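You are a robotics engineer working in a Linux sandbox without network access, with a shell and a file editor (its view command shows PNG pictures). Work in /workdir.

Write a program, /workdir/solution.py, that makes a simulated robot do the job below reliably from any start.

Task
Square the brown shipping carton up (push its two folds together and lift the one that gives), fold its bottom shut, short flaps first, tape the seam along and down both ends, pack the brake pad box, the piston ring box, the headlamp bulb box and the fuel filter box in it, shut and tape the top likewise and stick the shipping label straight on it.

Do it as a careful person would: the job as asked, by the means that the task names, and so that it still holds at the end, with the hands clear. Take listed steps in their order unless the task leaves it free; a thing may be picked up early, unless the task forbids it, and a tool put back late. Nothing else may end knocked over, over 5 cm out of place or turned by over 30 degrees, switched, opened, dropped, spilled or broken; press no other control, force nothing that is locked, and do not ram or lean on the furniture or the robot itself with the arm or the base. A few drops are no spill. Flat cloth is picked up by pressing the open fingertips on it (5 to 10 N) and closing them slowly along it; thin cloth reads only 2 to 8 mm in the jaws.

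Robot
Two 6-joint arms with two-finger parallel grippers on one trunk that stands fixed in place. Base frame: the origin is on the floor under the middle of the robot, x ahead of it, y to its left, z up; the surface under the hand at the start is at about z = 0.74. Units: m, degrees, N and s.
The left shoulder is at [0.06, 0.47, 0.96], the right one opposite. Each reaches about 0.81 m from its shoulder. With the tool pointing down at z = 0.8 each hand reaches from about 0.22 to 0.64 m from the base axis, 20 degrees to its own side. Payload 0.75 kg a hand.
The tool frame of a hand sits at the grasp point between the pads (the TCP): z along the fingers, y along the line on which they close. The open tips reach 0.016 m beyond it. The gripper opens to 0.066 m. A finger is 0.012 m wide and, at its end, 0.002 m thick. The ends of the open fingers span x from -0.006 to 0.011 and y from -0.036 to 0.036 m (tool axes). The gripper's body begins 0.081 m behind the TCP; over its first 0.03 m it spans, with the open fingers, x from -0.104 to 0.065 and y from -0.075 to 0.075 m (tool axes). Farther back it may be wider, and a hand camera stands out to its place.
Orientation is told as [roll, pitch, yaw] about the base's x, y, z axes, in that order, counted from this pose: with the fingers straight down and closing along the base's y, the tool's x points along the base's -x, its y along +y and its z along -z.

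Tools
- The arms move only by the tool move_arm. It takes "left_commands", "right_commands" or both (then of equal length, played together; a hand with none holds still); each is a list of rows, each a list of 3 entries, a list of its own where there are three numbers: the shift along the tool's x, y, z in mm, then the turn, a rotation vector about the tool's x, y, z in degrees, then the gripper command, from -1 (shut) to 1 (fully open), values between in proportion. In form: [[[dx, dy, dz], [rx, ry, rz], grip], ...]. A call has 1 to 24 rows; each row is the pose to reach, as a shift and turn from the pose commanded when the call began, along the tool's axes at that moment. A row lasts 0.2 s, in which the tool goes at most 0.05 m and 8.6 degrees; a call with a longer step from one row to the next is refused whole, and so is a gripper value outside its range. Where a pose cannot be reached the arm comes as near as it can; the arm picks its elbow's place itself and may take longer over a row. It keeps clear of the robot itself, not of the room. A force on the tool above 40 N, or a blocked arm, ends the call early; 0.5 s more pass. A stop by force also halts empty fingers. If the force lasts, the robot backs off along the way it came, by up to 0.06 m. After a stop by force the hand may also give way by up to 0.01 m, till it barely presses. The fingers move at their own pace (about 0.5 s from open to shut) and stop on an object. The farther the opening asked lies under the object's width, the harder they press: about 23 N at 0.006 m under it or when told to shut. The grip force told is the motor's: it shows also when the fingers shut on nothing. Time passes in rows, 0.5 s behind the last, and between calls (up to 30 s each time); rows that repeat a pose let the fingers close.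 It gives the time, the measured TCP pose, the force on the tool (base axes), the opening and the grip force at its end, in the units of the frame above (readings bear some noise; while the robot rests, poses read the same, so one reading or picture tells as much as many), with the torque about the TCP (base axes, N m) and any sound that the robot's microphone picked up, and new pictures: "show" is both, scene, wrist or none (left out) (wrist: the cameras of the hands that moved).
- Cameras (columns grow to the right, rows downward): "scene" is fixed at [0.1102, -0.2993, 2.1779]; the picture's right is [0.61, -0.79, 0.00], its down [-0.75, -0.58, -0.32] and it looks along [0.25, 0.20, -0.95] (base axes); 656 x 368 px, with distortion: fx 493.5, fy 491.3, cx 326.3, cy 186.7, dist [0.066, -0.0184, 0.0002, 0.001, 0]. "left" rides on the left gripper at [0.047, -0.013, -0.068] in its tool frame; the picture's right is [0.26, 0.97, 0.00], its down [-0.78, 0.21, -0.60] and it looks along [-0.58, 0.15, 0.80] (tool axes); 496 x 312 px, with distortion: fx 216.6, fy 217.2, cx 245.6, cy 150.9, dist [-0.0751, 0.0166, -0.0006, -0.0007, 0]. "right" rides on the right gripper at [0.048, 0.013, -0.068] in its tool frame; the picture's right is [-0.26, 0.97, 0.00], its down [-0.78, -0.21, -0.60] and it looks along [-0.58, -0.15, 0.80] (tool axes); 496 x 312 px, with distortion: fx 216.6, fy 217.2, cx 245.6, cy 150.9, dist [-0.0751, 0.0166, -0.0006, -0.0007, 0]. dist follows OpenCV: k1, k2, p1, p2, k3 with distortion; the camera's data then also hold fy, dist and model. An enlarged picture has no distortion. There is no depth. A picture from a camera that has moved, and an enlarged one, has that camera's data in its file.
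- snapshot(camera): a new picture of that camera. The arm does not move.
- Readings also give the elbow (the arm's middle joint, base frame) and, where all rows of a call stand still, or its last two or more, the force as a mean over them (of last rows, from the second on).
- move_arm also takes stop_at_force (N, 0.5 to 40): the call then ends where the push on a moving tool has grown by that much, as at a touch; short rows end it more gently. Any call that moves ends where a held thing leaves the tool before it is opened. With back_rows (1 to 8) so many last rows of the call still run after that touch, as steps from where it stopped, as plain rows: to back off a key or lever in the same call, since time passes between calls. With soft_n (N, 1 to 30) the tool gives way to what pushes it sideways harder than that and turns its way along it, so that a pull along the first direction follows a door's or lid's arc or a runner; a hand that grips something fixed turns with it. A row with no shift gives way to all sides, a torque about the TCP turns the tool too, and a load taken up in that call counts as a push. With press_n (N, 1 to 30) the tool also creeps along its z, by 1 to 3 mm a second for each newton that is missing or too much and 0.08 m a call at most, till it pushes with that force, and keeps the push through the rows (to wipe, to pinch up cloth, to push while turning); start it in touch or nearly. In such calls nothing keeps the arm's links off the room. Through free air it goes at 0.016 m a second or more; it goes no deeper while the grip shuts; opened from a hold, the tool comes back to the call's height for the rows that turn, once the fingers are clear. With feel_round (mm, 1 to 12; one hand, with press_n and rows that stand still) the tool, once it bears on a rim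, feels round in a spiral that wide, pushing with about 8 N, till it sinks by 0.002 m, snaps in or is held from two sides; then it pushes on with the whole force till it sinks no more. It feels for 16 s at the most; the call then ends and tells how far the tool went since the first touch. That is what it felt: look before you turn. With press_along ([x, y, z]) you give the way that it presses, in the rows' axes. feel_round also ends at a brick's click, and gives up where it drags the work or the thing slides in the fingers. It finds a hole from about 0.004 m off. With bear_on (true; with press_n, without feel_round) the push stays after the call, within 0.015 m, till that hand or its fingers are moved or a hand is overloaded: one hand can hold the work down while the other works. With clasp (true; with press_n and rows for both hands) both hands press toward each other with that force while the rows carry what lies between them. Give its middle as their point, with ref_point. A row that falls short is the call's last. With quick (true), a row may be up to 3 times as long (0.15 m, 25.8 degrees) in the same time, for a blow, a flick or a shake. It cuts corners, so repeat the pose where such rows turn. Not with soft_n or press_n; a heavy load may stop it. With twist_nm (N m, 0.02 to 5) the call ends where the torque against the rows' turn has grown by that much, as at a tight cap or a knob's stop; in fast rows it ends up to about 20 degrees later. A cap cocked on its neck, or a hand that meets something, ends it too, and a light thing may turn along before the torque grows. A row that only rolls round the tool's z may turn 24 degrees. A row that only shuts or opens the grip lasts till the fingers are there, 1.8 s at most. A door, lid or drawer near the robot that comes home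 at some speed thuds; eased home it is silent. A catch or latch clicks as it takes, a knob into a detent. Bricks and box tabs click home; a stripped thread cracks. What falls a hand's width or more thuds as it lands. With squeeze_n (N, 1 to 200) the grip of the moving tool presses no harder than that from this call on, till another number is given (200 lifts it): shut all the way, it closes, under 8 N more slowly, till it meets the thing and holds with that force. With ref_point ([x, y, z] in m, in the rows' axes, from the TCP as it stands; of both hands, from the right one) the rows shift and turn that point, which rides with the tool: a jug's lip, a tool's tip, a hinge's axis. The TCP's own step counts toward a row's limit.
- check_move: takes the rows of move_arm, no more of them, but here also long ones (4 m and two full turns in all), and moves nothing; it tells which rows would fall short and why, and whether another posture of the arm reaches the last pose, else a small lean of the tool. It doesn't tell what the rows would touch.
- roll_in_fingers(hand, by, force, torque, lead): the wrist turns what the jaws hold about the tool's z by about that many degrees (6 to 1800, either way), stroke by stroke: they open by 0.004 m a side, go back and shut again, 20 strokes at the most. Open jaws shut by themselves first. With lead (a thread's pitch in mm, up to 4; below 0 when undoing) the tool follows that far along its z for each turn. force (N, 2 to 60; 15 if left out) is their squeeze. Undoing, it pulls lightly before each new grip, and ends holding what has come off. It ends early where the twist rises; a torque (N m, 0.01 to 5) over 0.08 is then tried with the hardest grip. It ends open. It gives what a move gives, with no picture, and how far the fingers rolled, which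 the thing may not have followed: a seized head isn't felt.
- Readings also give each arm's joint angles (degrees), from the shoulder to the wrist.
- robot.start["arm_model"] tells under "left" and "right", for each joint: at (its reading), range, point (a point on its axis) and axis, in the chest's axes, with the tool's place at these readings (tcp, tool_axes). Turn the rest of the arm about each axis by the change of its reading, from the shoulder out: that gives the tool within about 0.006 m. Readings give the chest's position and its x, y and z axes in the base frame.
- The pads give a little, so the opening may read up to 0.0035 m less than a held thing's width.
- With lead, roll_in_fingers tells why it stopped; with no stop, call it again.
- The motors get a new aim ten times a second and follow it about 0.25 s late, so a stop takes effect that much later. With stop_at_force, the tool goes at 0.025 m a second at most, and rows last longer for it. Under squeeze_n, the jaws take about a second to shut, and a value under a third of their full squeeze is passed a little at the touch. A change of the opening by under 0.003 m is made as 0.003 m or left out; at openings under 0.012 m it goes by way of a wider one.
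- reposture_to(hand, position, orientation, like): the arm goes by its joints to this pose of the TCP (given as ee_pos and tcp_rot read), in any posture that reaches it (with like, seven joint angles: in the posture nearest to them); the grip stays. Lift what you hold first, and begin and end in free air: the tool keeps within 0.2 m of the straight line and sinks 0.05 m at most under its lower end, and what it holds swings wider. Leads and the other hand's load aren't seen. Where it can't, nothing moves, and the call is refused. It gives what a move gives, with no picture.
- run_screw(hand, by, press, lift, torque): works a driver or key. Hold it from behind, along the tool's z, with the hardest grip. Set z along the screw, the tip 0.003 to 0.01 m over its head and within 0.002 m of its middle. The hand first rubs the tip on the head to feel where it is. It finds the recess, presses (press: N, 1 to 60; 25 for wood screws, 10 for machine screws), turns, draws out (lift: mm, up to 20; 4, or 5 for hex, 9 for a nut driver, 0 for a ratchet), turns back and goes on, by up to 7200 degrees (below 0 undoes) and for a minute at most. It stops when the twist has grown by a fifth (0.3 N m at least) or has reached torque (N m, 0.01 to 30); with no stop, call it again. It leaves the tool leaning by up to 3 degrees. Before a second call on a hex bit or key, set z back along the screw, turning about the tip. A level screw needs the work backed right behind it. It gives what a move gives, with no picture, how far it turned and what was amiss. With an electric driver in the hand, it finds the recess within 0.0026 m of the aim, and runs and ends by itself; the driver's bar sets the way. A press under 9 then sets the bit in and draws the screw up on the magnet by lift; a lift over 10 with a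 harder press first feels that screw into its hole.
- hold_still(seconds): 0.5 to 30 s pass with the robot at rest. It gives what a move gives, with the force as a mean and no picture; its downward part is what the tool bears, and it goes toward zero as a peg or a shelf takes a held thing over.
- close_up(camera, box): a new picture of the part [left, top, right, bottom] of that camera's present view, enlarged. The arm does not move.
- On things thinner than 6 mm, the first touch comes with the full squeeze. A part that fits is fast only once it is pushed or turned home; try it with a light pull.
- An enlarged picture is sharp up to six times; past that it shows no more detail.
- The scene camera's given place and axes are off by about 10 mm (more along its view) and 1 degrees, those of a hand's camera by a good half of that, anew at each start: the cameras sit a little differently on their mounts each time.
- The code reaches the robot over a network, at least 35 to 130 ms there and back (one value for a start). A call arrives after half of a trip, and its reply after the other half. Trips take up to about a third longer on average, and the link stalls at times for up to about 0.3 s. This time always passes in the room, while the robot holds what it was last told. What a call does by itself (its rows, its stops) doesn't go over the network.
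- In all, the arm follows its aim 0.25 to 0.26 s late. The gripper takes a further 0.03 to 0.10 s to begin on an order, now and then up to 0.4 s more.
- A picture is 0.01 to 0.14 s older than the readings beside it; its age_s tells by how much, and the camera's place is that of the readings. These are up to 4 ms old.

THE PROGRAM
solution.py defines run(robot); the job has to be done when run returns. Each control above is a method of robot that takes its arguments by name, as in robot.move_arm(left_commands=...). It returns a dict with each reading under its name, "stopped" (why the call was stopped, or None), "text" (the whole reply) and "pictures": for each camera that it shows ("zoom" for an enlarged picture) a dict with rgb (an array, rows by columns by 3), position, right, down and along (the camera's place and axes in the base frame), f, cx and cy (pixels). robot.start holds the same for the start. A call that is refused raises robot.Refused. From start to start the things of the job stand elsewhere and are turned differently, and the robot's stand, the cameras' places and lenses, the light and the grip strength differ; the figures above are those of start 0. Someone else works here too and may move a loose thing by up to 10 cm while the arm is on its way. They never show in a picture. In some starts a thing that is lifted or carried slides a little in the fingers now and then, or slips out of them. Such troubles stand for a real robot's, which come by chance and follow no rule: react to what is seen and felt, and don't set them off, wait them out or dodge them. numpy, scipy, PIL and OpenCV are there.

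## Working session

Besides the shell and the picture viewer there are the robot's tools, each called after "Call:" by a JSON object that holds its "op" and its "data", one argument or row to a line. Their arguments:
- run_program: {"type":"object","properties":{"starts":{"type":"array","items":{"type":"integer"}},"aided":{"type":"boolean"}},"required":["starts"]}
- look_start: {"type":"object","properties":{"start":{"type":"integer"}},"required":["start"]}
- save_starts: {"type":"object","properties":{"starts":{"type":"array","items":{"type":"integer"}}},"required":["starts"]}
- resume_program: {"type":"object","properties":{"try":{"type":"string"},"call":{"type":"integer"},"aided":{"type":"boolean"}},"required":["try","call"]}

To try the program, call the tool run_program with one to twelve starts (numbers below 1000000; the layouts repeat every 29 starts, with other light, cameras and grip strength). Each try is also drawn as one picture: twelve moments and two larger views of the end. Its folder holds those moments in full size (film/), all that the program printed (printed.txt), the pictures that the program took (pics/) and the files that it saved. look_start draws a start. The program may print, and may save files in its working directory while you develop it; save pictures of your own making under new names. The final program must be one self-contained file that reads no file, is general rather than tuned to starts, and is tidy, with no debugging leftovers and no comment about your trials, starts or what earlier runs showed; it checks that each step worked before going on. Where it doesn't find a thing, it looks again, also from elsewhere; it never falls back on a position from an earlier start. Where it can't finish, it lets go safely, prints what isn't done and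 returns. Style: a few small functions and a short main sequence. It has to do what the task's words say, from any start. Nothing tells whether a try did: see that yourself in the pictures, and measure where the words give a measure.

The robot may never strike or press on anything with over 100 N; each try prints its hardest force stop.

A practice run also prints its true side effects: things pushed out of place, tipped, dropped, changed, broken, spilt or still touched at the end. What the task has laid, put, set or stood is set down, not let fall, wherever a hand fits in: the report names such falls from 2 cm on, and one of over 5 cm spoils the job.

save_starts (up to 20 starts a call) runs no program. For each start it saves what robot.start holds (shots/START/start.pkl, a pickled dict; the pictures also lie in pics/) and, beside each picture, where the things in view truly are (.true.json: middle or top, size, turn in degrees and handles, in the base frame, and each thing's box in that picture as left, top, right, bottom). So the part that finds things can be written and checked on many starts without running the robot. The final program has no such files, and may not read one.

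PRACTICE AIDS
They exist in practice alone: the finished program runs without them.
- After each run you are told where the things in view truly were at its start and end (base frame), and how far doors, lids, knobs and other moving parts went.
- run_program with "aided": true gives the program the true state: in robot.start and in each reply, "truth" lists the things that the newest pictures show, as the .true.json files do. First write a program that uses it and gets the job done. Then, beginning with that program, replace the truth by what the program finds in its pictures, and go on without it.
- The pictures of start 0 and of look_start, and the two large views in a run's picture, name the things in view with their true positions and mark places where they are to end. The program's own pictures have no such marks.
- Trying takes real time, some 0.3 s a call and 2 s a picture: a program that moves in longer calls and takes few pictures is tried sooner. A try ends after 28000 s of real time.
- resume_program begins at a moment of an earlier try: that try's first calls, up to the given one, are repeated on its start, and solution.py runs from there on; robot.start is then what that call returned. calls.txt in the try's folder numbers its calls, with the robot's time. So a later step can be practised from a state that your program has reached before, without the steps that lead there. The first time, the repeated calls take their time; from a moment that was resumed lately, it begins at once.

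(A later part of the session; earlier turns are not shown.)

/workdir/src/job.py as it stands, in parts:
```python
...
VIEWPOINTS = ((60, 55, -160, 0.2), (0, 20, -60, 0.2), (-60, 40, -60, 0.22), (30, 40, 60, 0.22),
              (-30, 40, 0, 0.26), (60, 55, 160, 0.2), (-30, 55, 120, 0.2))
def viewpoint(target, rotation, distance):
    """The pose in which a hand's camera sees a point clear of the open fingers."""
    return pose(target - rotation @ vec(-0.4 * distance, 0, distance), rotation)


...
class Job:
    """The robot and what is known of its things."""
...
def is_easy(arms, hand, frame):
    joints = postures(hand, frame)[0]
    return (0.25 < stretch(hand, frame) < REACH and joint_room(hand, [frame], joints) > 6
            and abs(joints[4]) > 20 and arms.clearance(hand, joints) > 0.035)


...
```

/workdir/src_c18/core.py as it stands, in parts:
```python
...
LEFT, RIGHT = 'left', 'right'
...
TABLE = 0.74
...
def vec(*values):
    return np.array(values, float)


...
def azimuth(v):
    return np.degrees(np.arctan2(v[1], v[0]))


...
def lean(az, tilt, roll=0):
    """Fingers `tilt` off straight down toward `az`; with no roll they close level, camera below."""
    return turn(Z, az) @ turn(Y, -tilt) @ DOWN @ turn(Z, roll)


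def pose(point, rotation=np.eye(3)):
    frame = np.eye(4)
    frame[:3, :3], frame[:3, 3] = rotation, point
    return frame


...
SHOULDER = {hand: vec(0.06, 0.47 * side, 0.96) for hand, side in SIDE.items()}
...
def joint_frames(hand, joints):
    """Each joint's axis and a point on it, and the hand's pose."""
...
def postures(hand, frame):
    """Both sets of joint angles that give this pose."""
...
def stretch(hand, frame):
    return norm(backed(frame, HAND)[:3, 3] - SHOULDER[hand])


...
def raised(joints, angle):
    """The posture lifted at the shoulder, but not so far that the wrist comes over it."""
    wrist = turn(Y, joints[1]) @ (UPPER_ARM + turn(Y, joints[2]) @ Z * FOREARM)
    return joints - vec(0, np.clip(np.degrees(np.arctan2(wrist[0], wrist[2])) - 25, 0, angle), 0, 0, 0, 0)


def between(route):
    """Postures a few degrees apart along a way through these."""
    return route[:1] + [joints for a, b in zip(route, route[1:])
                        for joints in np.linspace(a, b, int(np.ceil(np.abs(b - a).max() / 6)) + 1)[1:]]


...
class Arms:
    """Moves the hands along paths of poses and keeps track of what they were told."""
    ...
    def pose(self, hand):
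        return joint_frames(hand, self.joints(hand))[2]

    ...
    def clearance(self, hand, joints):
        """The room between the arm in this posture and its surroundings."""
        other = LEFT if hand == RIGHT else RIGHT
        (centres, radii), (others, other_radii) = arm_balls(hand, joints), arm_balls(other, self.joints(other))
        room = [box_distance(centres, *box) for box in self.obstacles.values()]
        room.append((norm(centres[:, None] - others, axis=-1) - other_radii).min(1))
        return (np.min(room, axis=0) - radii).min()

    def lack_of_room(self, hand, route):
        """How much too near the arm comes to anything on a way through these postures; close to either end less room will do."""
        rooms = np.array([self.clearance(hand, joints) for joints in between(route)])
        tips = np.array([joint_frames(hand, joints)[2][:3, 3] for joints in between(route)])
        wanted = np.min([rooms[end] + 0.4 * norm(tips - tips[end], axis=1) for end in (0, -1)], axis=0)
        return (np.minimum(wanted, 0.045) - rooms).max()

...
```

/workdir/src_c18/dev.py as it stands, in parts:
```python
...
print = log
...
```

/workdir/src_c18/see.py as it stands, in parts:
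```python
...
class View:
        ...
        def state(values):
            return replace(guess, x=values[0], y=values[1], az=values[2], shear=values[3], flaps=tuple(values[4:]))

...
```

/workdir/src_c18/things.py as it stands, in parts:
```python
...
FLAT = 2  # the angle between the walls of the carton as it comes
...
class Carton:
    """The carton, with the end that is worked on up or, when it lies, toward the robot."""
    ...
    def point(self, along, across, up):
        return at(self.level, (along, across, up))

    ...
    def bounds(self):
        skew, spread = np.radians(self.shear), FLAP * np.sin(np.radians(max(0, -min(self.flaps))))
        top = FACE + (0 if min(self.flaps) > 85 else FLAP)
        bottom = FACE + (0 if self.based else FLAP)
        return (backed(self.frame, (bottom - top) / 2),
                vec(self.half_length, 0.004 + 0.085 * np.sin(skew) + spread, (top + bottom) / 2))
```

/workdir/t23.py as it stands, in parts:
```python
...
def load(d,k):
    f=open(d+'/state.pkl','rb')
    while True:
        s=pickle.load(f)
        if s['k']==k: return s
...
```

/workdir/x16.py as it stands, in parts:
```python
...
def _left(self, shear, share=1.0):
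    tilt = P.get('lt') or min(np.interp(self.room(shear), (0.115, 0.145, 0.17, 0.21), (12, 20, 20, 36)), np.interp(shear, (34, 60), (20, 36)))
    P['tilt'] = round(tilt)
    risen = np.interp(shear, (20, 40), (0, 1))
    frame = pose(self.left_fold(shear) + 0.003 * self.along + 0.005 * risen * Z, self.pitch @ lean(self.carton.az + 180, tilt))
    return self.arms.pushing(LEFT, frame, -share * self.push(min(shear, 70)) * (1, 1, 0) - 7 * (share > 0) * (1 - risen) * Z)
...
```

```bash
cd /workdir; cat src/core.py; cat runs/180_start316/calls.txt | cut -c1-160 | head -30; ls runs/180_start316 runs/180_start316/pics | head -60
```

```text
"""Squares up a shipping carton, tapes its bottom, packs it, tapes its top and labels it.

Lengths are in metres, angles in degrees and poses are 4 x 4 matrices in the base frame.
A hand's pose is that of the point between its fingertips.
"""
import re
from contextlib import suppress
from dataclasses import dataclass, replace
from functools import cached_property
from itertools import cycle, groupby, product

import cv2
import numpy as np
from numpy.linalg import inv, norm
from scipy.ndimage import map_coordinates
from scipy.optimize import least_squares
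from scipy.spatial import KDTree
from scipy.spatial.transform import Rotation

X, Y, Z = np.eye(3)
LEFT, RIGHT = 'left', 'right'
SIDE = {LEFT: 1, RIGHT: -1}
SHUT, OPEN = -1.0, 1.0
TABLE = 0.74
DOWN = np.diag([-1.0, 1.0, -1.0])


class Trouble(Exception):
    """A step did not go as it should."""


# ---------------------------------------------------------------- geometry

def vec(*values):
    return np.array(values, float)


def unit(v):
    return v / norm(v)


def heading(az):
    return np.transpose([np.cos(np.radians(az)), np.sin(np.radians(az)), 0 * az])


def azimuth(v):
    return np.degrees(np.arctan2(v[1], v[0]))


def wrapped(angle, period=360):
    return (angle + period / 2) % period - period / 2


def turn(axis, angle):
    return cv2.Rodrigues(unit(axis) * np.radians(angle))[0]


def turn_vector(rotation):
    return Rotation.from_matrix(rotation).as_rotvec(degrees=True)


def lean(az, tilt, roll=0):
    """Fingers `tilt` off straight down toward `az`; with no roll they close level, camera below."""
    return turn(Z, az) @ turn(Y, -tilt) @ DOWN @ turn(Z, roll)


def pose(point, rotation=np.eye(3)):
    frame = np.eye(4)
    frame[:3, :3], frame[:3, 3] = rotation, point
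    return frame


def at(frame, points):
    return np.asarray(points, float) @ frame[:3, :3].T + frame[:3, 3]


def shifted(frame, shift):
    return pose(frame[:3, 3] + shift, frame[:3, :3])


def backed(frame, distance):
    return shifted(frame, -distance * frame[:3, 2])


def turned(frame, pivot, axis, angle):
    return pose(pivot, turn(axis, angle)) @ shifted(frame, -pivot)


def nudge(values):
    """A frame from a shift and a rotation vector."""
    return pose(values[:3], cv2.Rodrigues(np.radians(values[3:]))[0])


def blend(a, b, share):
    rotation = cv2.Rodrigues(np.radians(turn_vector(a[:3, :3].T @ b[:3, :3])) * share)[0]
    return pose(a[:3, 3] + share * (b[:3, 3] - a[:3, 3]), a[:3, :3] @ rotation)


def apart(a, b):
    return norm(a[:3, 3] - b[:3, 3]), norm(turn_vector(a[:3, :3].T @ b[:3, :3]))


def sweep(first, last, step=10):
    return np.linspace(first, last, int(abs(last - first) / step) + 2)


def box_distance(points, frame, half):
    beyond = np.abs(at(inv(frame), points)) - half
    return norm(np.maximum(beyond, 0), axis=-1) + np.minimum(beyond.max(-1), 0)


# ---------------------------------------------------------------- the arms

SHOULDER = {hand: vec(0.06, 0.47 * side, 0.96) for hand, side in SIDE.items()}
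UPPER_ARM, FOREARM, HAND, TIP, REACH = vec(0.06, 0, 0.3), 0.3, 0.216, 0.016, 0.59
LOWEST, HIGHEST = vec(-175, -104, 2, -175, -105, -175), vec(175, 70, 178, 175, 126, 175)
STIFFNESS = vec(80, 210, 210, 25, 80, 8)  # N m per radian
SAG, MOST_GIVE = 0.006, 0.075
HAND_BALLS = np.array([(0, y, z, r) for y, z, r in ((0, -0.16, 0.04), (0, -0.216, 0.04))]
                      + [(0, s * y, z, r) for s in (-1, 1) for y, z, r in
                         ((0.03, -0.008, 0.008), (0.03, -0.055, 0.02), (0.055, -0.118, 0.028))]
                      + [(-0.08, 0, -0.115, 0.028), (0.04, 0, -0.115, 0.028)])


def joint_frames(hand, joints):
    """Each joint's axis and a point on it, and the hand's pose."""
    roll = -SIDE[hand] * Z
    point, rotation, axes, points = SHOULDER[hand], np.eye(3), [], []
    links = (0 * Z, UPPER_ARM, FOREARM * Z, 0 * Z, 0 * Z, HAND * Z)
    for angle, axis, link in zip(joints, (roll, Y, Y, roll, Y, roll), links):
        axes.append(rotation @ axis)
        points.append(point)
        rotation = rotation @ turn(axis, angle)
        point = point + rotation @ link
    return np.array(axes), np.array(points), pose(point, rotation)


def arm_balls(hand, joints):
    """Centres and radii of balls that fill the arm."""
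    _, points, frame = joint_frames(hand, joints)
    links = np.vstack([np.linspace(points[k], points[k + 1], 6) for k in (1, 2)])
    return np.vstack([links, at(frame, HAND_BALLS[:, :3])]), np.r_[[0.045] * len(links), HAND_BALLS[:, 3]]


def postures(hand, frame):
    """Both sets of joint angles that give this pose."""
    side, upper = SIDE[hand], norm(UPPER_ARM)
    wrist = frame[:3, 3] - HAND * frame[:3, 2] - SHOULDER[hand]
    span = min(norm(wrist), upper + FOREARM - 1e-6)
    rise = np.arctan2(norm(wrist[:2]), wrist[2]) - np.arccos((upper ** 2 + span ** 2 - FOREARM ** 2) / (2 * upper * span))
    bend = np.arccos((span ** 2 - upper ** 2 - FOREARM ** 2) / (2 * upper * FOREARM))
    crank = np.arctan2(UPPER_ARM[0], UPPER_ARM[2])
    arm = vec(-side * azimuth(wrist), np.degrees(rise - crank), np.degrees(bend + crank))
    rest = (turn(Z, azimuth(wrist)) @ turn(Y, arm[1] + arm[2])).T @ frame[:3, :3]
    first, last = -side * azimuth(rest[:, 2]), -side * azimuth(rest[2] * vec(-1, 1, 1))
    pitch = np.degrees(np.arccos(np.clip(rest[2, 2], -1, 1)))
    return np.r_[arm, first, pitch, last], np.r_[arm, wrapped(first + 180), -pitch, wrapped(last + 180)]


def following(hand, frame, joints):
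    """The posture for this pose that a smooth move from these joint angles ends in."""
    return joints + min((wrapped(other - joints) for other in postures(hand, frame)), key=norm)


def legs(hand, path, joints):
    """For each leg of a path begun in this posture, the postures that it passes."""
    for frame in path:
        start, passed = joint_frames(hand, joints)[2], []
        for share in np.linspace(0, 1, int(apart(start, frame)[1] / 15) + 2)[1:]:
            joints = following(hand, blend(start, frame, share), joints)
            passed.append(joints)
        yield passed


def joint_room(hand, path, joints):
    """How far the joints stay from their limits along a path begun in this posture."""
    passed = np.vstack([*legs(hand, path, joints)])
    return min((passed - LOWEST).min(), (HIGHEST - passed).min())


def stretch(hand, frame):
    return norm(backed(frame, HAND)[:3, 3] - SHOULDER[hand])


def seconds_for(hand, a, b, speed, spin, laden):
    """A nearly straight arm has to bend slowly, or the friction of its elbow reads as a blow."""
    spans = stretch(hand, a), stretch(hand, b)
    bending = np.interp(max(spans) + 0.035 * laden, (0.53, 0.57, 0.59, 0.62), (0.25, 0.06, 0.025, 0.015))
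    return max(*np.divide(apart(a, b), (speed, spin)), np.ptp(spans) / bending)


def within_reach(hand, frame, tool=(0, 0, 0)):
    """The pose, leant toward the shoulder about the fingertips or a tool as far as the arm's length and swing call for."""
    pivot = at(frame, tool)
    axis, best, least = np.cross(SHOULDER[hand] - pivot, pivot - backed(frame, HAND)[:3, 3]), frame, np.inf
    for angle in range(60):
        leant = turned(frame, pivot, axis, angle)
        excess = 1000 * max(stretch(hand, leant) - REACH, 0) + max(postures(hand, leant)[0][1] + 4 - HIGHEST[1], 0)
        if excess >= least:
            break
        best, least = leant, excess
    return best


def raised(joints, angle):
    """The posture lifted at the shoulder, but not so far that the wrist comes over it."""
    wrist = turn(Y, joints[1]) @ (UPPER_ARM + turn(Y, joints[2]) @ Z * FOREARM)
    return joints - vec(0, np.clip(np.degrees(np.arctan2(wrist[0], wrist[2])) - 25, 0, angle), 0, 0, 0, 0)


def between(route):
    """Postures a few degrees apart along a way through these."""
    return route[:1] + [joints for a, b in zip(route, route[1:])
                        for joints in np.linspace(a, b, int(np.ceil(np.abs(b - a).max() / 6)) + 1)[1:]]


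def tip_height(frame):
    """The height of the lower edge of the shut fingertips."""
    return frame[2, 3] - 0.006 * abs(frame[2, 0])


def opened(width):
    """The gripper command for this opening."""
    return min(OPEN, width / 0.033 - 1)


class Arms:
    """Moves the hands along paths of poses and keeps track of what they were told."""

    def __init__(self, robot):
        self.robot, self.reading, self.heard, self.row = robot, robot.start, '', 0
        self.grips = {hand: OPEN for hand in SIDE}
        self.offsets = {hand: np.zeros(6) for hand in SIDE}  # by how much the joints truly lie beyond their readings
        self.aim = {hand: self.read_pose(hand) for hand in SIDE}  # the last command, as the readings would give it
        self.lag = {hand: SAG * Z for hand in SIDE}
        self.tool = {hand: 0 * Z for hand in SIDE}  # the point of each hand that is steered and that pushes
        self.obstacles, self.adrift = {}, set()

    def read_pose(self, hand):
        rotation = Rotation.from_euler('xyz', self.reading[hand + '_tcp_rot'], degrees=True).as_matrix()
        return backed(pose(self.reading[hand + '_ee_pos'], rotation @ DOWN), -TIP)

    def joints(self, hand):
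        return np.delete(self.reading[hand + '_joint angles'], 2) + self.offsets[hand]

    def pose(self, hand):
        return joint_frames(hand, self.joints(hand))[2]

    def aimed_joints(self, hand):
        return following(hand, self.aim[hand], self.joints(hand)) + self.offsets[hand]

    def opening(self, hand):
        return self.reading[hand + '_finger_gap']

    def goal(self, hand):
        return shifted(joint_frames(hand, self.aimed_joints(hand))[2], -self.lag[hand])

    def error(self, hand, goal):
        return at(goal, self.tool[hand]) - at(self.pose(hand), self.tool[hand])

    def trail(self, hand):
        return apart(self.aim[hand], self.read_pose(hand))[0]

    def holds(self, hand):
        return self.grips[hand] == SHUT and self.opening(hand) > 0.0015 and self.reading[hand + '_grasp_force'] > 3

    def call(self, name, aims, **arguments):
        try:
            self.reading = getattr(self.robot, name)(**arguments)
        except self.robot.Refused as refusal:
            raise Trouble(str(refusal)) from None
        self.heard += ' '.join(line for line in self.reading['text'].splitlines() if line.startswith('heard'))
        self.aim.update({hand: self.read_pose(hand) for hand in aims} if self.reading['stopped'] else aims)
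        if self.reading['stopped']:
            self.adrift.update(aims)
            raise Trouble(self.reading['stopped'])

    def anchor(self, hands):
        """Rows are relative, so after a stop or a pose out of reach their origin is set anew."""
        for hand in hands:
            if hand in self.adrift or self.trail(hand) > 0.04:
                self.reposture(hand, self.aimed_joints(hand))

    def play(self, rows, **options):
        """Sends one pose for each row and hand."""
        for self.row in range(0, len(next(iter(rows.values()))), 24):
            commands, parts = {}, {hand: frames[self.row:self.row + 24] for hand, frames in rows.items()}
            for hand, frames in parts.items():
                steps = [inv(backed(self.aim[hand], TIP)) @ backed(frame, TIP) for frame in frames]
                commands[hand + '_commands'] = [
                    [(1000 * step[:3, 3]).tolist(), turn_vector(step[:3, :3]).tolist(), self.grips[hand]] for step in steps]
            self.call('move_arm', {hand: frames[-1] for hand, frames in parts.items()}, **commands, **options)

    def follow(self, paths, speed, spin, slowness=1, **options):
        """Friction can pass for a blow, and a flap between open fingers for a held thing, so a stopped path is taken up again, slowly."""
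        rows = {hand: [self.aim[hand]] for hand in paths}
        for step in zip(*paths.values()):
            ends = {hand: (rows[hand][-1], frame) for hand, frame in zip(paths, step)}
            seconds = slowness * max(seconds_for(hand, *leg, speed, spin, self.tool[hand].any()) for hand, leg in ends.items())
            count = max(1, int(np.ceil(seconds / 0.2)))
            for hand, leg in ends.items():
                rows[hand] += [blend(*leg, (row + 1) / count) for row in range(count)]
        try:
            self.play({hand: frames[1:] for hand, frames in rows.items()}, **options)
        except Trouble as trouble:
            stop = re.search(r'row (\d+).*(force|held thing)', str(trouble))
            if options or not stop or (slowness > 1 if stop[2] == 'force' else SHUT in map(self.grips.get, paths)):
                raise
            self.follow({hand: frames[self.row + int(stop[1]):] for hand, frames in rows.items()}, speed, spin, 3)

    def move(self, paths, speed=0.15, spin=35, **options):
        """Follows a pose or a list of poses for each hand named; two lists go in step."""
        aims = {}
        for hand, path in paths.items():
            path = [within_reach(hand, shifted(frame, self.lag[hand]), self.tool[hand]) for frame in np.reshape(path, (-1, 4, 4))]
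            aims[hand] = [joint_frames(hand, passed[-1] - self.offsets[hand])[2] for passed in legs(hand, path, self.joints(hand))]
        self.follow(aims, speed, spin, **options)

    def relax(self, hands=SIDE):
        self.lag.update({hand: SAG * Z for hand in hands})

    def shift(self, shifts, speed=0.15):
        """Moves from where the hands are, whatever they were pressing toward."""
        self.relax(shifts)
        self.move({hand: [self.pose(hand), shifted(self.pose(hand), shift)] for hand, shift in shifts.items()}, speed)

    def reach(self, paths, speed=0.12, tolerance=0.002):
        """Moves through free air and then makes up for the sag and friction of the joints."""
        self.move(paths, speed)
        goals = {hand: self.goal(hand) for hand in paths}
        self.anchor(paths)
        for _ in range(3):
            errors = {hand: self.error(hand, goal) for hand, goal in goals.items()}
            errors = {hand: error for hand, error in errors.items() if norm(error) > tolerance}
            if not errors:
                break
            for hand, error in errors.items():
                self.lag[hand] = np.clip(self.lag[hand] + 0.8 * error, (-0.015, -0.015, -0.001), (0.015, 0.015, 0.025))
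            self.move({hand: goals[hand] for hand in errors})

    def approach(self, paths):
        """Goes the last way to a thing slowly, and stops if it is met too soon."""
        self.move(paths, 0.04, stop_at_force=20)

    def track(self, frames, pushes=None, firm=True):
        """Moves on under load and makes up in the next move for what the hands fell short by, except into something firm."""
        pushes = pushes or {hand: 0 * Z for hand in frames}
        self.move({hand: self.pushing(hand, frame, pushes[hand]) for hand, frame in frames.items()}, 0.08, 25)
        for hand, frame in frames.items():
            error, way = self.error(hand, frame), firm * pushes[hand] / (norm(pushes[hand]) + 1e-9)
            self.lag[hand] = np.clip(self.lag[hand] + 0.6 * (error - error @ way * way), -0.035, 0.035)

    def touch(self, frames):
        """Sets fingertips down on what lies at these poses and gives the heights at which they came to rest."""
        for hand in frames:
            self.lag[hand][2] = SAG
        self.move({hand: self.pushing(hand, frame, -7 * Z) for hand, frame in frames.items()}, 0.03)
        return {hand: tip_height(self.pose(hand)) for hand in frames}

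    def wait(self, seconds):
        self.play({hand: [self.aim[hand]] * round(seconds / 0.2) for hand in SIDE})

    def set_down(self, hands):
        """Lowers what these hands hold until it bears on something, and lets go."""
        if hands:
            with suppress(Trouble):
                self.move({hand: pose((*self.pose(hand)[:2, 3], TABLE + 0.015), self.pose(hand)[:3, :3]) for hand in hands},
                          0.04, stop_at_force=14)
            with suppress(Trouble):
                self.grip({hand: opened(self.opening(hand) + 0.016) for hand in hands})

    def draw_back(self, hand):
        self.relax([hand])
        frame = self.pose(hand)
        rise = np.clip(TABLE + 0.33 - frame[2, 3], 0, 0.12)
        eased = shifted(frame, 0.05 * rise * Z)
        with suppress(Trouble):
            self.move({hand: [eased, backed(eased, rise / 2), shifted(backed(eased, rise / 2), rise * Z)]}, 0.08)

    def withdraw(self, hands=SIDE):
        """Frees the hands from whatever they were at."""
        self.set_down([hand for hand in hands if self.holds(hand)])
        for hand in hands:
            self.tool[hand] = 0 * Z
            self.draw_back(hand)

    def pushing(self, hand, frame, force):
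        """The pose to aim for so that the soft joints push with this force at `frame`."""
        frame = within_reach(hand, frame, self.tool[hand])
        axes, points, _ = joint_frames(hand, following(hand, frame, self.joints(hand)))
        levers = np.cross(axes, frame[:3, 3] - points)
        give = np.cross(axes, at(frame, self.tool[hand]) - points) @ force / STIFFNESS
        give *= min(1, MOST_GIVE / (norm(give @ levers) + 1e-9))
        return pose(frame[:3, 3] + give @ levers, cv2.Rodrigues(give @ axes)[0] @ frame[:3, :3])

    def grip(self, grips, rows=3, **options):
        self.grips.update({hand: float(grip) for hand, grip in grips.items()})
        self.play({hand: [self.aim[hand]] * rows for hand in grips}, **options)

    def clearance(self, hand, joints):
        """The room between the arm in this posture and its surroundings."""
        other = LEFT if hand == RIGHT else RIGHT
        (centres, radii), (others, other_radii) = arm_balls(hand, joints), arm_balls(other, self.joints(other))
        room = [box_distance(centres, *box) for box in self.obstacles.values()]
        room.append((norm(centres[:, None] - others, axis=-1) - other_radii).min(1))
        return (np.min(room, axis=0) - radii).min()

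    def lack_of_room(self, hand, route):
        """How much too near the arm comes to anything on a way through these postures; close to either end less room will do."""
        rooms = np.array([self.clearance(hand, joints) for joints in between(route)])
        tips = np.array([joint_frames(hand, joints)[2][:3, 3] for joints in between(route)])
        wanted = np.min([rooms[end] + 0.4 * norm(tips - tips[end], axis=1) for end in (0, -1)], axis=0)
        return (np.minimum(wanted, 0.045) - rooms).max()

    def reposture(self, hand, joints):
        joints = joints - self.offsets[hand]
        frame = joint_frames(hand, joints)[2]
        angles = Rotation.from_matrix(frame[:3, :3] @ DOWN).as_euler('xyz', degrees=True)
        self.call('reposture_to', {hand: frame}, hand=hand, position=backed(frame, TIP)[:3, 3].tolist(),
                  orientation=angles.tolist(), like=np.insert(joints, 2, 0).tolist())
        self.adrift.discard(hand)

    def swing(self, hand, goal):
        """Goes by the joints to a posture, lifting the arm over what lies between."""
        start = self.joints(hand)
        if np.allclose(start, goal):
            return
        best, least = None, np.inf
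        for up, down in sorted(product((0, 12, 25, 40, 60), repeat=2), key=sum):
            route = [start, raised(start, up), raised(goal, down), goal]
            if least > 0.004 and (lack := self.lack_of_room(hand, route)) < least - 0.002:
                best, least = route, lack
        self.relax([hand])
        # Rows cannot steer the wrist where it is straight, so that part is left to the joints.
        for straight, part in groupby(between(best)[1:], key=lambda joints: abs(joints[4]) < 15):
            part = list(part)
            if straight:
                for joints in part[::-6][::-1]:
                    self.reposture(hand, joints)
            else:
                self.move({hand: [joint_frames(hand, joints)[2] for joints in part]}, 0.24, 42)
        self.anchor([hand])

    def travel(self, hand, *path):
        """Goes to the start of a path, in the posture from which all of it can be followed."""
        path = [within_reach(hand, frame) for frame in path]
        self.swing(hand, max(postures(hand, path[0]), key=lambda joints: min(joint_room(hand, path, joints), 12)
                             - 0.01 * norm(joints - self.joints(hand))))
1 3.7 s move_arm
2 5.2 s move_arm
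3 5.3 s close_up
4 6.7 s snapshot
5 7.6 s move_arm
6 13.1 s move_arm
7 17.3 s move_arm
8 18.4 s move_arm
9 18.5 s snapshot
10 24.1 s move_arm
11 26.7 s move_arm
12 27.6 s reposture_to
13 28.6 s move_arm
14 28.7 s snapshot
15 34.2 s move_arm
16 37.3 s move_arm
17 38.1 s reposture_to
18 39.1 s move_arm
19 39.3 s snapshot
20 44.8 s move_arm
21 49.3 s move_arm
22 50.3 s move_arm
23 52.4 s move_arm
24 53.3 s move_arm
25 55.2 s reposture_to
26 55.4 s close_up
27 57.3 s snapshot
28 58.1 s move_arm
29 63.6 s move_arm
30 65.9 s move_arm
runs/180_start316:
calls.txt
film
film.png
log.txt
pics
printed.txt
solution.py
state.pkl

runs/180_start316/pics:
000_left.json
000_left.png
000_right.json
000_right.png
000_scene.json
000_scene.png
004_zoom.json
004_zoom.png
005_scene.json
005_scene.png
012_left.json
012_left.png
018_left.json
018_left.png
024_left.json
024_left.png
034_zoom.json
034_zoom.png
036_scene.json
036_scene.png
042_left.json
042_left.png
048_left.json
048_left.png
055_left.json
055_left.png
064_zoom.json
064_zoom.png
065_scene.json
065_scene.png
071_left.json
071_left.png
077_left.json
077_left.png
083_left.json
083_left.png
```

```bash
cd /workdir; cat ctx.py; sed -n 1,239p src/dev.py | head -150; python3 - <<'E'
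import json
for n in ('012','018','024'):
    d=json.load(open(f'runs/180_start316/pics/{n}_left.json')); print(n,{k:d[k] for k in d if k in('position','along')})
E
ls runs/180_start316/film
```

```text
import pickle, glob, sys, time, os, json
import numpy as np
np.set_printoptions(precision=3, suppress=True, linewidth=220)
R_ = lambda f: open('/workdir/src/' + f).read()
VERBOSE, CHUNK, LAST, SAVE, USE_TRUTH = [], 24, 99, False, True
exec(R_('core.py') + R_('things.py') + R_('see.py') + R_('job.py') + R_('dev.py').replace('print = log', ''))
cv2.setNumThreads(1)
from sheet import sheet as montage
def set_truth(truth, fresh=None):
    TRUTH.clear(); TRUTH.update(truth); FRESH.clear(); FRESH.update(truth if fresh is None else fresh)
def given(p): return pose(p['position'], np.column_stack([p[w] for w in ('right', 'down', 'along')]))
def draw(view, faces, im=None, col=(0, 255, 0), k=1):
    if im is None: im = cv2.resize(view.rgb.clip(0, 255).astype(np.uint8), None, fx=k, fy=k, interpolation=cv2.INTER_CUBIC)
    w = view.outline(faces)[0]
    for p in view.pixels(w @ np.reshape(faces, (-1, 3))):
        if abs(p).max() < 5000: cv2.circle(im, tuple(((p + .5) * k - .5).round().astype(int).tolist()), 1, col, -1)
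    return im
def delta(p): return pose(p[:3], cv2.Rodrigues(np.radians(p[3:6]))[0])
def world():
    faces = carton_faces(replace(true_carton(False), shear=FLAT), vec(0,0,2))
    for k in GOODS:
        if k in TRUTH: faces += list(at(pose(TRUTH[k]["centre"], turn(Z, TRUTH[k]["yaw"])), block(GOODS[k])))
    if 'shipping label' in TRUTH: faces += [sheet(LABEL, true_label())]
    return np.array(faces)
def start_truth(s):
    T = json.load(open(glob.glob(f'shots/{s}/pics/*scene*.true.json')[0])); T = T if isinstance(T, list) else T.get('things', T)
    set_truth({t['name'].replace('brown shipping carton ', ''): t for t in T}); return pickle.load(open(f'shots/{s}/start.pkl', 'rb'))
def cover(v, last):
    for hand in SIDE:
        c, r = arm_balls(hand, np.delete(last[hand + '_joint angles'], 2).astype(float))
        for p, a in zip(v.pixels(c), r * v.focal[0] / norm(c - v.eye, axis=1)): cv2.circle(v.covered, p.round().astype(int).tolist(), int(a), 1, -1)
def scene_fix(v, faces):
    """Transform that takes the given scene camera to the true one."""
    pivot = vec(.45, 0, .75)
    def move(p): return pose(pivot) @ delta(p) @ pose(-pivot)
    shape = lambda p: at(move(p), faces)
    best = []
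    for seed in range(6):
        p = (seed > 0) * np.random.default_rng(seed).normal(size=6) * vec(.015, .015, .003, .2, .2, .5)
        p = v.improve(shape, p, vec(.02, .02, .01, .3, .3, 1), COARSE, count=600)
        p = v.refine(shape, p, (.008, .008, .012, .4, .4, .8), count=400, cost=lambda p: ((p[..., 3:5] / .5) ** 2).sum(-1) * .5); best.append((v.support(shape(p)), p))
    return inv(move(max(best, key=lambda b: b[0])[1]))
exec(os.environ.get('SET', ''))
def saved(f):
    d = pickle.load(open(f, 'rb')); v = View.__new__(View); v.__dict__.update(d['view']); v.rgb = d['rgb'].astype(np.float32); set_truth(d['truth'], d['fresh'])
    d['carton'] = d['carton'] and Carton(**d['carton']); return v, d
def nearest(spec):
    run, n = spec.split('/'); return max((f for f in glob.glob(f'runs/{run}/0*.pkl') + glob.glob(f'runs/{run}/1*.pkl') if int(os.path.basename(f)[:4]) <= int(n)))


# ================================================================ development shim (not in the final program)
import sys, pickle, base64, builtins, traceback, time
from PIL import Image
np.set_printoptions(precision=3, suppress=True, linewidth=220)
TRUTH, FRESH, DEV = {}, {}, dict(n=0, step='', shots=0)
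def log(*a):
    with open('log.txt', 'a') as f: builtins.print(*a, file=f)
print = log

class Spy:
    """Wraps the robot: counts calls, keeps the truth, saves pictures."""
    def __init__(s, robot):
        s.robot, s.start, s.Refused = robot, dict(robot.start), robot.Refused; s.note(robot.start)
        if 'STATE' in globals(): s.start = {**s.hold_still(seconds=.5), 'pictures': {c: s.snapshot(camera=c)['pictures'][c] for c in (LEFT, RIGHT, SCENE)}}
    def note(s, r):
        if 'left_ee_pos' in r: DEV['last'] = {k: v for k, v in r.items() if k != 'pictures'}
        if r.get('truth') and r.get('pictures'):
            FRESH.clear(); FRESH.update({t['name'].replace('brown shipping carton ', ''): t for t in r['truth']}); TRUTH.update(FRESH)
        return r
    def __getattr__(s, name):
        def f(**k):
            DEV['n'] += 1
            try: r = s.note(getattr(s.robot, name)(**k))
            except s.Refused as e: log('   REFUSED', DEV['n'], name, str(e)[:300]); raise
            extra = [l for l in r.get('text', '').split('\n') if not l.startswith(('left_', 'right_', 'chest', 'time_s', 'stops so', 'left joints allow', 'right joints allow')) and l.strip()]
            if extra and name not in ('snapshot', 'close_up') and not all(l.startswith('heard') for l in extra): log('   NOTE', DEV['n'], ' | '.join(extra)[:300])
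            return r
        return f

def native():
    """Carton from the truth: frame (x to left wall, y to back wall, z to top), shear, flap angles."""
    s = TRUTH['left wall']['now']
    for k in ('back wall', 'right wall', 'left wall'):
        if k in FRESH: s = 180 - FRESH[k]['now'] if k == 'back wall' else FRESH[k]['now']
    e = vec(-np.cos(np.radians(s)), np.sin(np.radians(s)), 0); o = vec(e[1], -e[0], 0)
    mid = {'left': .12 * X + .002 * o, 'right': -.12 * X - .002 * o, 'back': .085 * e + .002 * Y, 'front': -.085 * e - .002 * Y}
    A, B = [], []
    for src in (FRESH, TRUTH):
        for w, p in mid.items():
            if w + ' wall' in src: A.append(p); B.append(src[w + ' wall']['centre'])
            for end, sg in (('top', 1), ('bottom', -1)):
                if f'{w} {end} flap' in src: A.append(p + sg * Z * (.047 if w in ('left', 'right') else .051)); B.append(src[f'{w} {end} flap']['pivot'])
        if len(A) >= 3 and np.linalg.svd(np.array(A) - np.mean(A, 0))[1][1] > .02: break
    A, B = np.array(A), np.array(B); DEV['stale'] = src is TRUTH
    R = Rotation.align_vectors(B - B.mean(0), A - A.mean(0))[0].as_matrix()
    return pose(B.mean(0) - R @ A.mean(0), R), s

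def true_carton(based, guess=None):
    N, s = native(); end = 'top' if based else 'bottom'
    lying = abs(N[2, 2]) < .7
    up = N[:3, 2] * (1 if based else -1)
    if not lying and up[2] < 0: end = 'bottom' if based else 'top'; up = -up
    sx = 1 if N[:3, 0] @ heading(60) > 0 else -1
    x = N[:3, 0] * sx; sy = 1 if np.cross(up, x) @ N[:3, 1] > 0 else -1
    names = ('right', 'left')[::sx] + ('front', 'back')[::sy]
    fl = tuple(TRUTH.get(f'{w} {end} flap', {}).get('now', 0) for w in names)
    DEV['flaps seen'] = np.array([f'{w} {end} flap' in FRESH for w in names])
    if guess is not None and not lying: fl = tuple(f if f'{w} {end} flap' in FRESH else g for f, g, w in zip(fl, guess.flaps, names))
    DEV['tilt'] = round(np.degrees(np.arcsin(abs(N[2, 2])) if lying else np.arccos(min(1, abs(N[2, 2])))), 1); DEV['z'] = N[2, 3].round(3)
    return Carton(N[0, 3], N[1, 3], azimuth(x), s if sx * sy < 0 else 180 - s, lying, based and end == 'top', fl)

def true_gun(y=Y):
    if 'red tape gun' not in TRUTH:
        t = TRUTH['shipping label']; L = pose(vec(*t['centre'][:2], .778), turn(Z, t['yaw'] + 90)); return L @ pose(vec(-.155, -.164, 0) - GUN_HANDLE)
    t = TRUTH['red tape gun']; h = np.array(t['handles'][0]); d = unit(np.array(t['centre']) - h)
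    z = unit(np.cross(d, y)); R = np.column_stack([d, np.cross(z, d), z]) @ turn(Z, -10.25)
    return pose(h - R @ GUN_HANDLE, R)

def show(c): return f'({c.x:.3f},{c.y:.3f}) az {c.az:.0f} sh {c.shear:.0f}{" lying" * bool(c.lying)}{" based" * bool(c.based)}' + (f' tilt {DEV.get("tilt")} z {DEV.get("z")}' if DEV.get('tilt', 0) > .5 else '') + (f' fl {np.round(c.flaps).astype(int)}' if max(abs(f - 90) for f in c.flaps) > 1.5 else '')

def inside_text(c):
    out = []
    for k in GOODS:
        if k in TRUTH and c.based:
            p = at(inv(c.frame), TRUTH[k]['centre'])
            if abs(p[0]) < .15 and abs(p[1]) < .12: out.append(f'{k.split()[-2]}{"" if k in FRESH else "?"} {(p * 1000).round().astype(int)} y{wrapped(TRUTH[k]["yaw"] - c.az, 180):.0f}' + (f' t{TRUTH[k]["tilt"]}' if TRUTH[k]['tilt'] else ''))
    return ' '.join(out)

def changed(t):
    t = t.replace('?', '').replace('-0', '0'); same = t == DEV.get('inside'); DEV['inside'] = t; return '' if same else t

def keep(view, tag):
    DEV['view'] = view
    if SAVE: pickle.dump(dict(rgb=view.rgb.astype(np.uint8), view={k: view.__dict__[k] for k in ('focal', 'centre', 'frame', 'covered')}, truth=dict(TRUTH), fresh=dict(FRESH),
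                              carton=DEV['job'].carton and vars(DEV['job'].carton), hands={h: DEV['job'].arms.pose(h) for h in SIDE}), open(f'{DEV["n"]:04d}_{DEV["step"]}_{tag}.pkl', 'wb'))
    return view
_scene, _wrist = Sight.scene, Sight.wrist
Sight.scene = lambda s, *a: keep(_scene(s, *a), 'scene')
Sight.wrist = lambda s, hand: keep(_wrist(s, hand), hand)
def refresh():
    if TRUTH: DEV['job'].arms.robot.snapshot(camera='scene')
    return bool(TRUTH)
def mm(v): return (np.array(v) * 1000).round().astype(int)
def versus(c):
    if not refresh(): return ''
    t = true_carton(c.based, c); e = vec(1000 * (c.x - t.x), 1000 * (c.y - t.y), wrapped(c.az - t.az, 180), c.shear - t.shear, *np.subtract(c.flaps, t.flaps) * DEV['flaps seen'] * (not t.lying))
    if DEV['stale']: return ''
    if DEV['step'] == 'survey': return '' if 'looked' in DEV else str(e[:3].round())
    if 'gauge' not in DEV and (not c.lying or c.shear == FLAT): DEV['gauge'] = e[:2]; return f'gauge {e[:3].round()}'
    if c.lying != t.lying or c.based != t.based or DEV['tilt'] > 4 or (abs(e - np.r_[DEV.get('gauge', e[:2]), [0] * 6]) > (7, 7, 3, 7, 12, 12, 12, 12)).any(): return '!! TRUE ' + show(t)
    return ''
_first = first_found
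def first_found(what, least, fits):
    ms = []
    def each():
        for f, m in fits: ms.append(round(m)); yield f, m
    try: f = _first(what, least, each())
    except Trouble: log(' ', DEV['n'], what, 'NOT FOUND', ms); raise
    if what == 'carton':
        DEV['tilt'] = 0; text = show(f); v = versus(f)
        key = vec(300 * f.x, 300 * f.y, f.az / 2, f.shear / 4, *np.divide(f.flaps, 5))
        if '!!' in v or 'gauge' in v or len(ms) > 1 or abs(key - DEV.get('looked', 999)).max() > 1.5: log(' ', DEV['n'], text, 'm', *ms, v); DEV['looked'] = key
    else:
        t = TRUTH and (true_gun() if what == 'tape gun' else true_label() if what == 'label' else what in TRUTH and pose(TRUTH[what]['centre'], turn(Z, TRUTH[what]['yaw'] + 90 * (what == 'spares board'))))
        o = GUN_HANDLE * (what == 'tape gun')
        if DEV['step'] == 'survey' or len(ms) > 1 or norm(at(f, o) - DEV.get(what, 9)) > .008 or not isinstance(t, np.ndarray) or norm((at(f, o) - at(t, o))[:2] - DEV.get('gauge', 0) / 1000) > .006: log(' ', DEV['n'], what, mm(at(f, o))[:2], f'{azimuth(f[:3, 0]):.0f} m', *ms, *(['err', mm(at(f, o) - at(t, o)), round(wrapped(azimuth(f[:3, 0]) - azimuth(t[:3, 0]), 180))] if isinstance(t, np.ndarray) else []))
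        DEV[what] = at(f, o)
    return f
def true_label(): t = TRUTH['shipping label']; return pose(t['centre'], turn(Z, t['yaw'] + 90))
_touch = Arms.touch
def touch(s, frames):
    r = _touch(s, frames); log('   touch', *(f'{h[0]} {1000 * (z - TABLE):.1f} F{np.round(s.reading[h + "_ft_force"][2]):.0f}' for h, z in r.items())); return r
Arms.touch = touch
_pushing = Arms.pushing
def pushing(s, hand, frame, force):
    r = _pushing(s, hand, frame, force); g = apart(r, within_reach(hand, frame, s.tool[hand]))[0]
    if g > .062 and DEV['step'] != 'square_up' and g > DEV.get('give', 0) + .003: DEV['give'] = g; log('   NOTE give', DEV['step'], hand, round(1000 * g))
    return r
Arms.pushing = pushing
_is_square = is_square
def is_square(job):
    r = _is_square(job)
    if job.carton.shear > 12: DEV['tilt'] = 0; log('   wrist', show(job.carton), versus(job.carton))
    return r
_take_hold = take_hold
def take_hold(job, *a):
    e = ''
    if refresh() and 'red tape gun' in FRESH:
        H = job.arms.pose(LEFT); T = true_gun(-H[:3, 1]); e = mm(T[:3, :3].T @ ((H @ inv(GUN_HELD) - T)[:3, 3] - (*DEV.get('gauge', vec(0, 0)) / 1000, 0)))
    aside, force = _take_hold(job, *a); DEV['held'] = DEV.get('held', '') + f' {e}{"" if abs(aside @ job.carton.frame[:3, 1] - job.lane) < .001 else " ASIDE%+d" % (1000 * aside @ job.carton.frame[:3, 1])} f{force}'
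    return aside, force
_lay = lay_tape
def lay_tape(job):
    DEV['held'] = ''
    try: _lay(job)
    finally: log('   held', DEV['held'])
_sealed, _shows = is_sealed, shows_tape
def shows_tape(spots, *views): DEV['tape'].append(np.round([100 * max(v.contrast(p) for v in views) for p in spots]).astype(int)); return _shows(spots, *views)
012 {'position': [0.2697, -0.1038, 1.0395], 'along': [0.2247, 0.0818, -0.971]}
018 {'position': [0.2554, -0.0733, 0.9421], 'along': [0.697, 0.2652, -0.6662]}
024 {'position': [0.4683, 0.1651, 0.9719], 'along': [-0.0243, -0.6536, -0.7565]}
00_0s.png
01_7s.png
02_18s.png
03_34s.png
04_45s.png
05_55s.png
06_73s.png
07_88s.png
08_99s.png
09_112s.png
10_131s.png
11_149s.png
```

View /workdir/runs/180_start316/film.png

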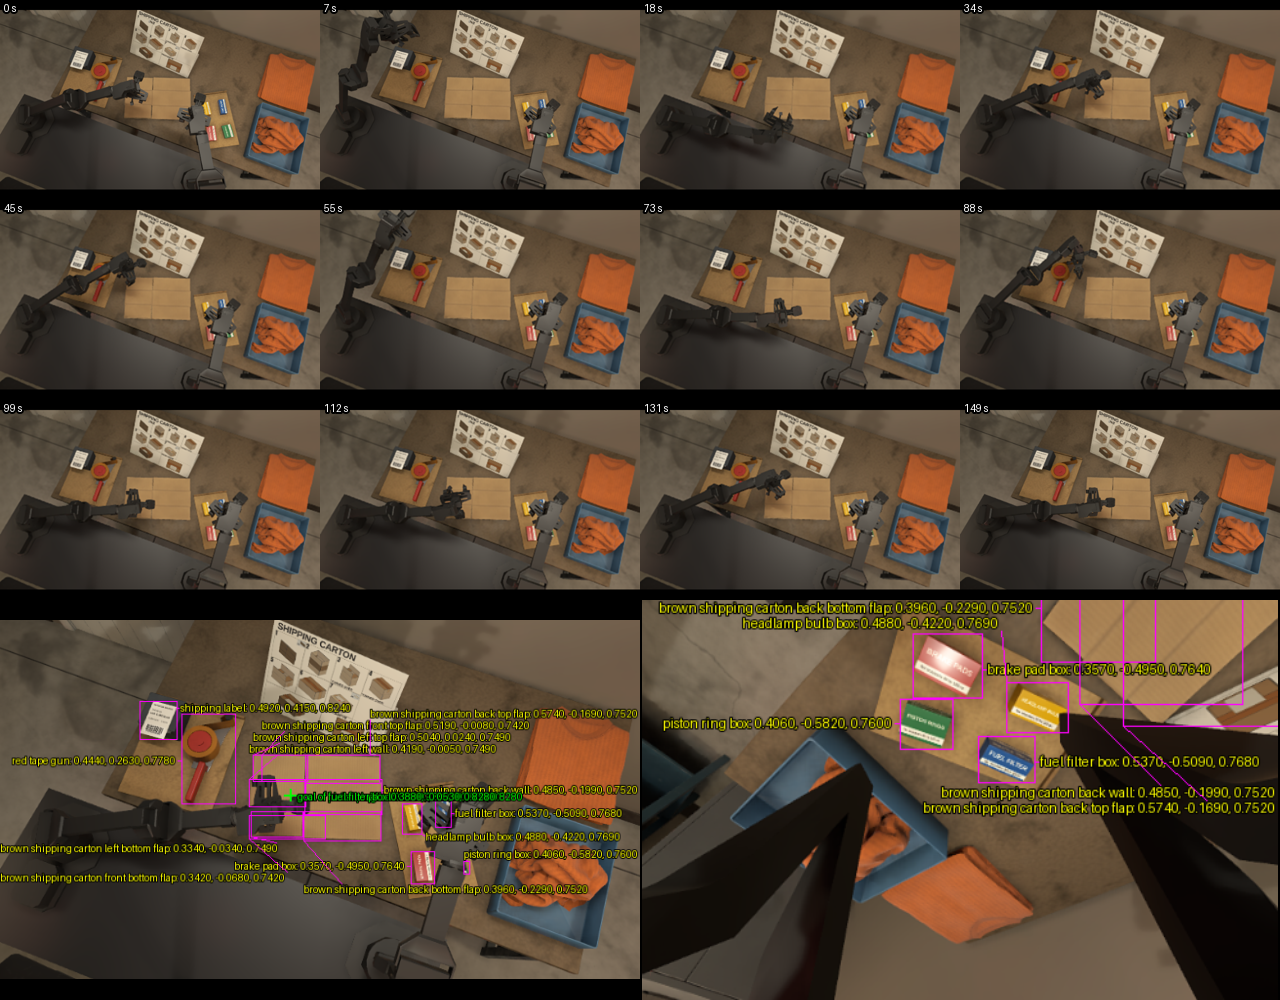

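```bash
cd /workdir; cat > t316.py <<'E'
exec(open('ctx.py').read())
class R: 
    Refused=Exception
import pickle
st=pickle.load(open('shots/26/start.pkl','rb')) if os.path.exists('shots/26/start.pkl') else pickle.load(open('shots/0/start.pkl','rb'))
R.start=st
job=Job.__new__(Job); job.arms=arms=Arms(R)
arms.obstacles = {'table and boards': (pose(vec(0, 0, TABLE)), vec(2, 2, 0.07)),'stand': (pose(vec(-0.1, 0, TABLE)), vec(0.27, 0.6, 0.1)),'back of the table': (pose(vec(0.9, 0, TABLE)), vec(0.2, 1, 0.25))}
carton=Carton(0.435,-0.114,109,FLAT,True); arms.obstacles['carton']=carton.bounds()
arms.reading=dict(arms.reading); arms.reading['right_joint angles']=[10,12,0,77,0,91,50]
hand=LEFT; side=1
target=carton.point(0.06,0,0); prev=None
for az,tilt,roll,d in VIEWPOINTS:
    f=viewpoint(target, lean(azimuth(target - SHOULDER[hand]) + side * az, tilt, side * roll), d)
    e=is_easy(arms,hand,f); j=postures(hand,f)[0]
    print((az,tilt,roll),e,j.round(),round(stretch(hand,f),3))
E
python3 t316.py
```

```text
(60, 55, -160) True [  84.   55.   42.  -55.   85. -106.] 0.585
(0, 20, -60) True [65. 23. 84. -4. 53. 70.] 0.49
(-60, 40, -60) True [ 26.  31.  85.  43.  70. -47.] 0.483
(30, 40, 60) True [ 72.  10. 121. -57.  33.  30.] 0.351
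(-30, 40, 0) True [  23.   14.  116.   55.   44. -102.] 0.368
(60, 55, 160) True [ 84.  41.  69. -57.  77. -55.] 0.531
(-30, 55, 120) True [ 27.  31.  94.  71.  48. 133.] 0.456
```

```bash
cd /workdir; sed -n 150,239p src/dev.py | grep -n "state.pkl\|def run\|LAST" ; python3 - <<'E'
import pickle
d=pickle.load(open('runs/180_start316/state.pkl','rb')); print(type(d), d.keys() if hasattr(d,'keys') else '')
for k,v in d.items(): print(k, str(v)[:600])
E
cat >> t316.py <<'E'
a=np.array([26,31,85,43,70,-47.]); b=np.array([72,10,121,-57,33,30.])
arms.reading['left_joint angles']=np.insert(a,2,0)
for up, down in sorted(product((0, 12, 25, 40, 60), repeat=2), key=sum)[:6]:
    route=[a,raised(a,up),raised(b,down),b]; print(up,down,arms.lack_of_room(hand,route))
for j in between([a,b]): print(j.round(), joint_frames(hand,j)[2][:3,3].round(3), round(arms.clearance(hand,j),3))
E
python3 t316.py
```

```text
73:def run(robot):
76:        st = min(pickle.loads(base64.b64decode(STATE)), key=lambda s: sum(norm(s['q'][h] - s['arms']['offsets'][h] - job.arms.joints(h)) for h in SIDE)); first = st['k']; DEV['n'] += st['n']; globals()['LAST'] = st['last']
83:        with open('state.pkl', 'ab') as f: pickle.dump(dict(k=k, n=DEV['n'], gauge=DEV.get('gauge'), job=j, truth=dict(TRUTH), q={h: job.arms.joints(h) for h in SIDE}, arms={a: b for a, b in job.arms.__dict__.items() if a not in ('robot', 'reading')}, sight={a: b for a, b in job.sight.__dict__.items() if a not in ('robot', 'arms', 'whole')}), f)
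84:        if step is None or k > LAST: break
<class 'dict'> dict_keys(['k', 'n', 'gauge', 'job', 'truth', 'q', 'arms', 'sight'])
k 0
n 0
gauge None
job {'carton': None, 'place': None, 'gun': None, 'gun_home': None, 'board': None, 'lane': None, 'goods': {}}
truth {'brake pad box': {'name': 'brake pad box', 'centre': [0.357, -0.495, 0.764], 'size': [0.085, 0.052, 0.03], 'yaw': 25.0, 'tilt': 0, 'foot_top_z': [0.749, 0.779]}, 'inside': {'name': 'brown shipping carton inside', 'top': [0.388, -0.053, 0.828], 'size': [0.228, 0.158], 'yaw': -71.0}, 'piston ring box': {'name': 'piston ring box', 'centre': [0.406, -0.582, 0.76], 'size': [0.075, 0.055, 0.022], 'yaw': 32.0, 'tilt': 0, 'foot_top_z': [0.749, 0.771]}, 'headlamp bulb box': {'name': 'headlamp bulb box', 'centre': [0.488, -0.422, 0.769], 'size': [0.078, 0.04, 0.04], 'yaw': 30.0, 'tilt': 0, 'foot_top_z'
q {'left': array([5.930e+01, 6.170e+01, 1.080e+01, 1.000e-01, 1.101e+02, 5.890e+01]), 'right': array([ 2.660e+01, -1.400e+01,  1.106e+02,  1.000e-01,  8.420e+01,
        2.650e+01])}
arms {'heard': '', 'row': 0, 'grips': {'left': 1.0, 'right': 1.0}, 'offsets': {'left': array([0., 0., 0., 0., 0., 0.]), 'right': array([0., 0., 0., 0., 0., 0.])}, 'aim': {'left': array([[-0.99972891,  0.00606378, -0.02247992,  0.35004032],
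       [ 0.00523462,  0.99931034,  0.03676192, -0.01931181],
       [ 0.02268733,  0.03663428, -0.99907118,  0.92461486],
       [ 0.        ,  0.        ,  0.        ,  1.        ]]), 'right': array([[-0.99992385, -0.00180927, -0.01220768,  0.31030468],
       [-0.0017452 ,  0.99998466, -0.00525728, -0.34388412],
       [ 0.012217  , -0.00523557, -0.99991166,  1
sight {'mounts': {'left': array([[ 0.2567836 , -0.77492971, -0.57748105,  0.0471597 ],
       [ 0.96644473,  0.20702547,  0.1519836 , -0.01203383],
       [ 0.00179269, -0.5971142 ,  0.8020453 , -0.0852405 ],
       [ 0.        ,  0.        ,  0.        ,  1.        ]]), 'right': array([[-2.56065391e-01, -7.75523783e-01, -5.77145589e-01,
         4.74525400e-02],
       [ 9.66623856e-01, -2.05091886e-01, -1.53413136e-01,
         1.25883997e-02],
       [ 5.80118747e-04, -5.97190021e-01,  8.02138990e-01,
        -8.31932148e-02],
       [ 0.00000000e+00,  0.00000000e+00,  0.00000000e+00,
         1.
(60, 55, -160) True [  84.   55.   42.  -55.   85. -106.] 0.585
(0, 20, -60) True [65. 23. 84. -4. 53. 70.] 0.49
(-60, 40, -60) True [ 26.  31.  85.  43.  70. -47.] 0.483
(30, 40, 60) True [ 72.  10. 121. -57.  33.  30.] 0.351
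(-30, 40, 0) True [  23.   14.  116.   55.   44. -102.] 0.368
(60, 55, 160) True [ 84.  41.  69. -57.  77. -55.] 0.531
(-30, 55, 120) True [ 27.  31.  94.  71.  48. 133.] 0.456
0 0 0.018349855009713097
0 12 -0.006785747689076575
12 0 -0.007562024728828824
12 12 -0.007562024728828824
0 25 -0.007562024728828824
25 0 -0.007562024728828824
[ 26.  31.  85.  43.  70. -47.] [0.428 0.137 0.889] 0.06
[ 29.  30.  87.  37.  68. -42.] [0.414 0.139 0.876] 0.05
[ 31.  29.  89.  31.  66. -38.] [0.401 0.142 0.865] 0.041
[ 34.  27.  91.  25.  63. -33.] [0.39  0.146 0.856] 0.034
[ 37.  26.  93.  19.  61. -29.] [0.382 0.15  0.849] 0.03
[ 40.  25.  96.  14.  59. -24.] [0.374 0.154 0.844] 0.028
[ 42.  24.  98.   8.  57. -20.] [0.369 0.157 0.841] 0.028
[ 45.  22. 100.   2.  55. -15.] [0.364 0.159 0.839] 0.029
[ 48.  21. 102.  -4.  53. -11.] [0.36  0.159 0.84 ] 0.027
[ 50.  20. 104. -10.  50.  -6.] [0.356 0.157 0.841] 0.027
[ 53.  19. 106. -16.  48.  -2.] [0.353 0.154 0.844] 0.027
[ 56.  17. 108. -22.  46.   3.] [0.348 0.149 0.848] 0.029
[ 58.  16. 110. -28.  44.   7.] [0.343 0.141 0.853] 0.032
[ 61.  15. 113. -33.  42.  12.] [0.336 0.133 0.859] 0.035
[ 64.  14. 115. -39.  40.  16.] [0.327 0.123 0.864] 0.04
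[ 67.  12. 117. -45.  37.  21.] [0.316 0.112 0.87 ] 0.044
[ 69.  11. 119. -51.  35.  25.] [0.303 0.101 0.876] 0.048
[ 72.  10. 121. -57.  33.  30.] [0.287 0.089 0.881] 0.053
```

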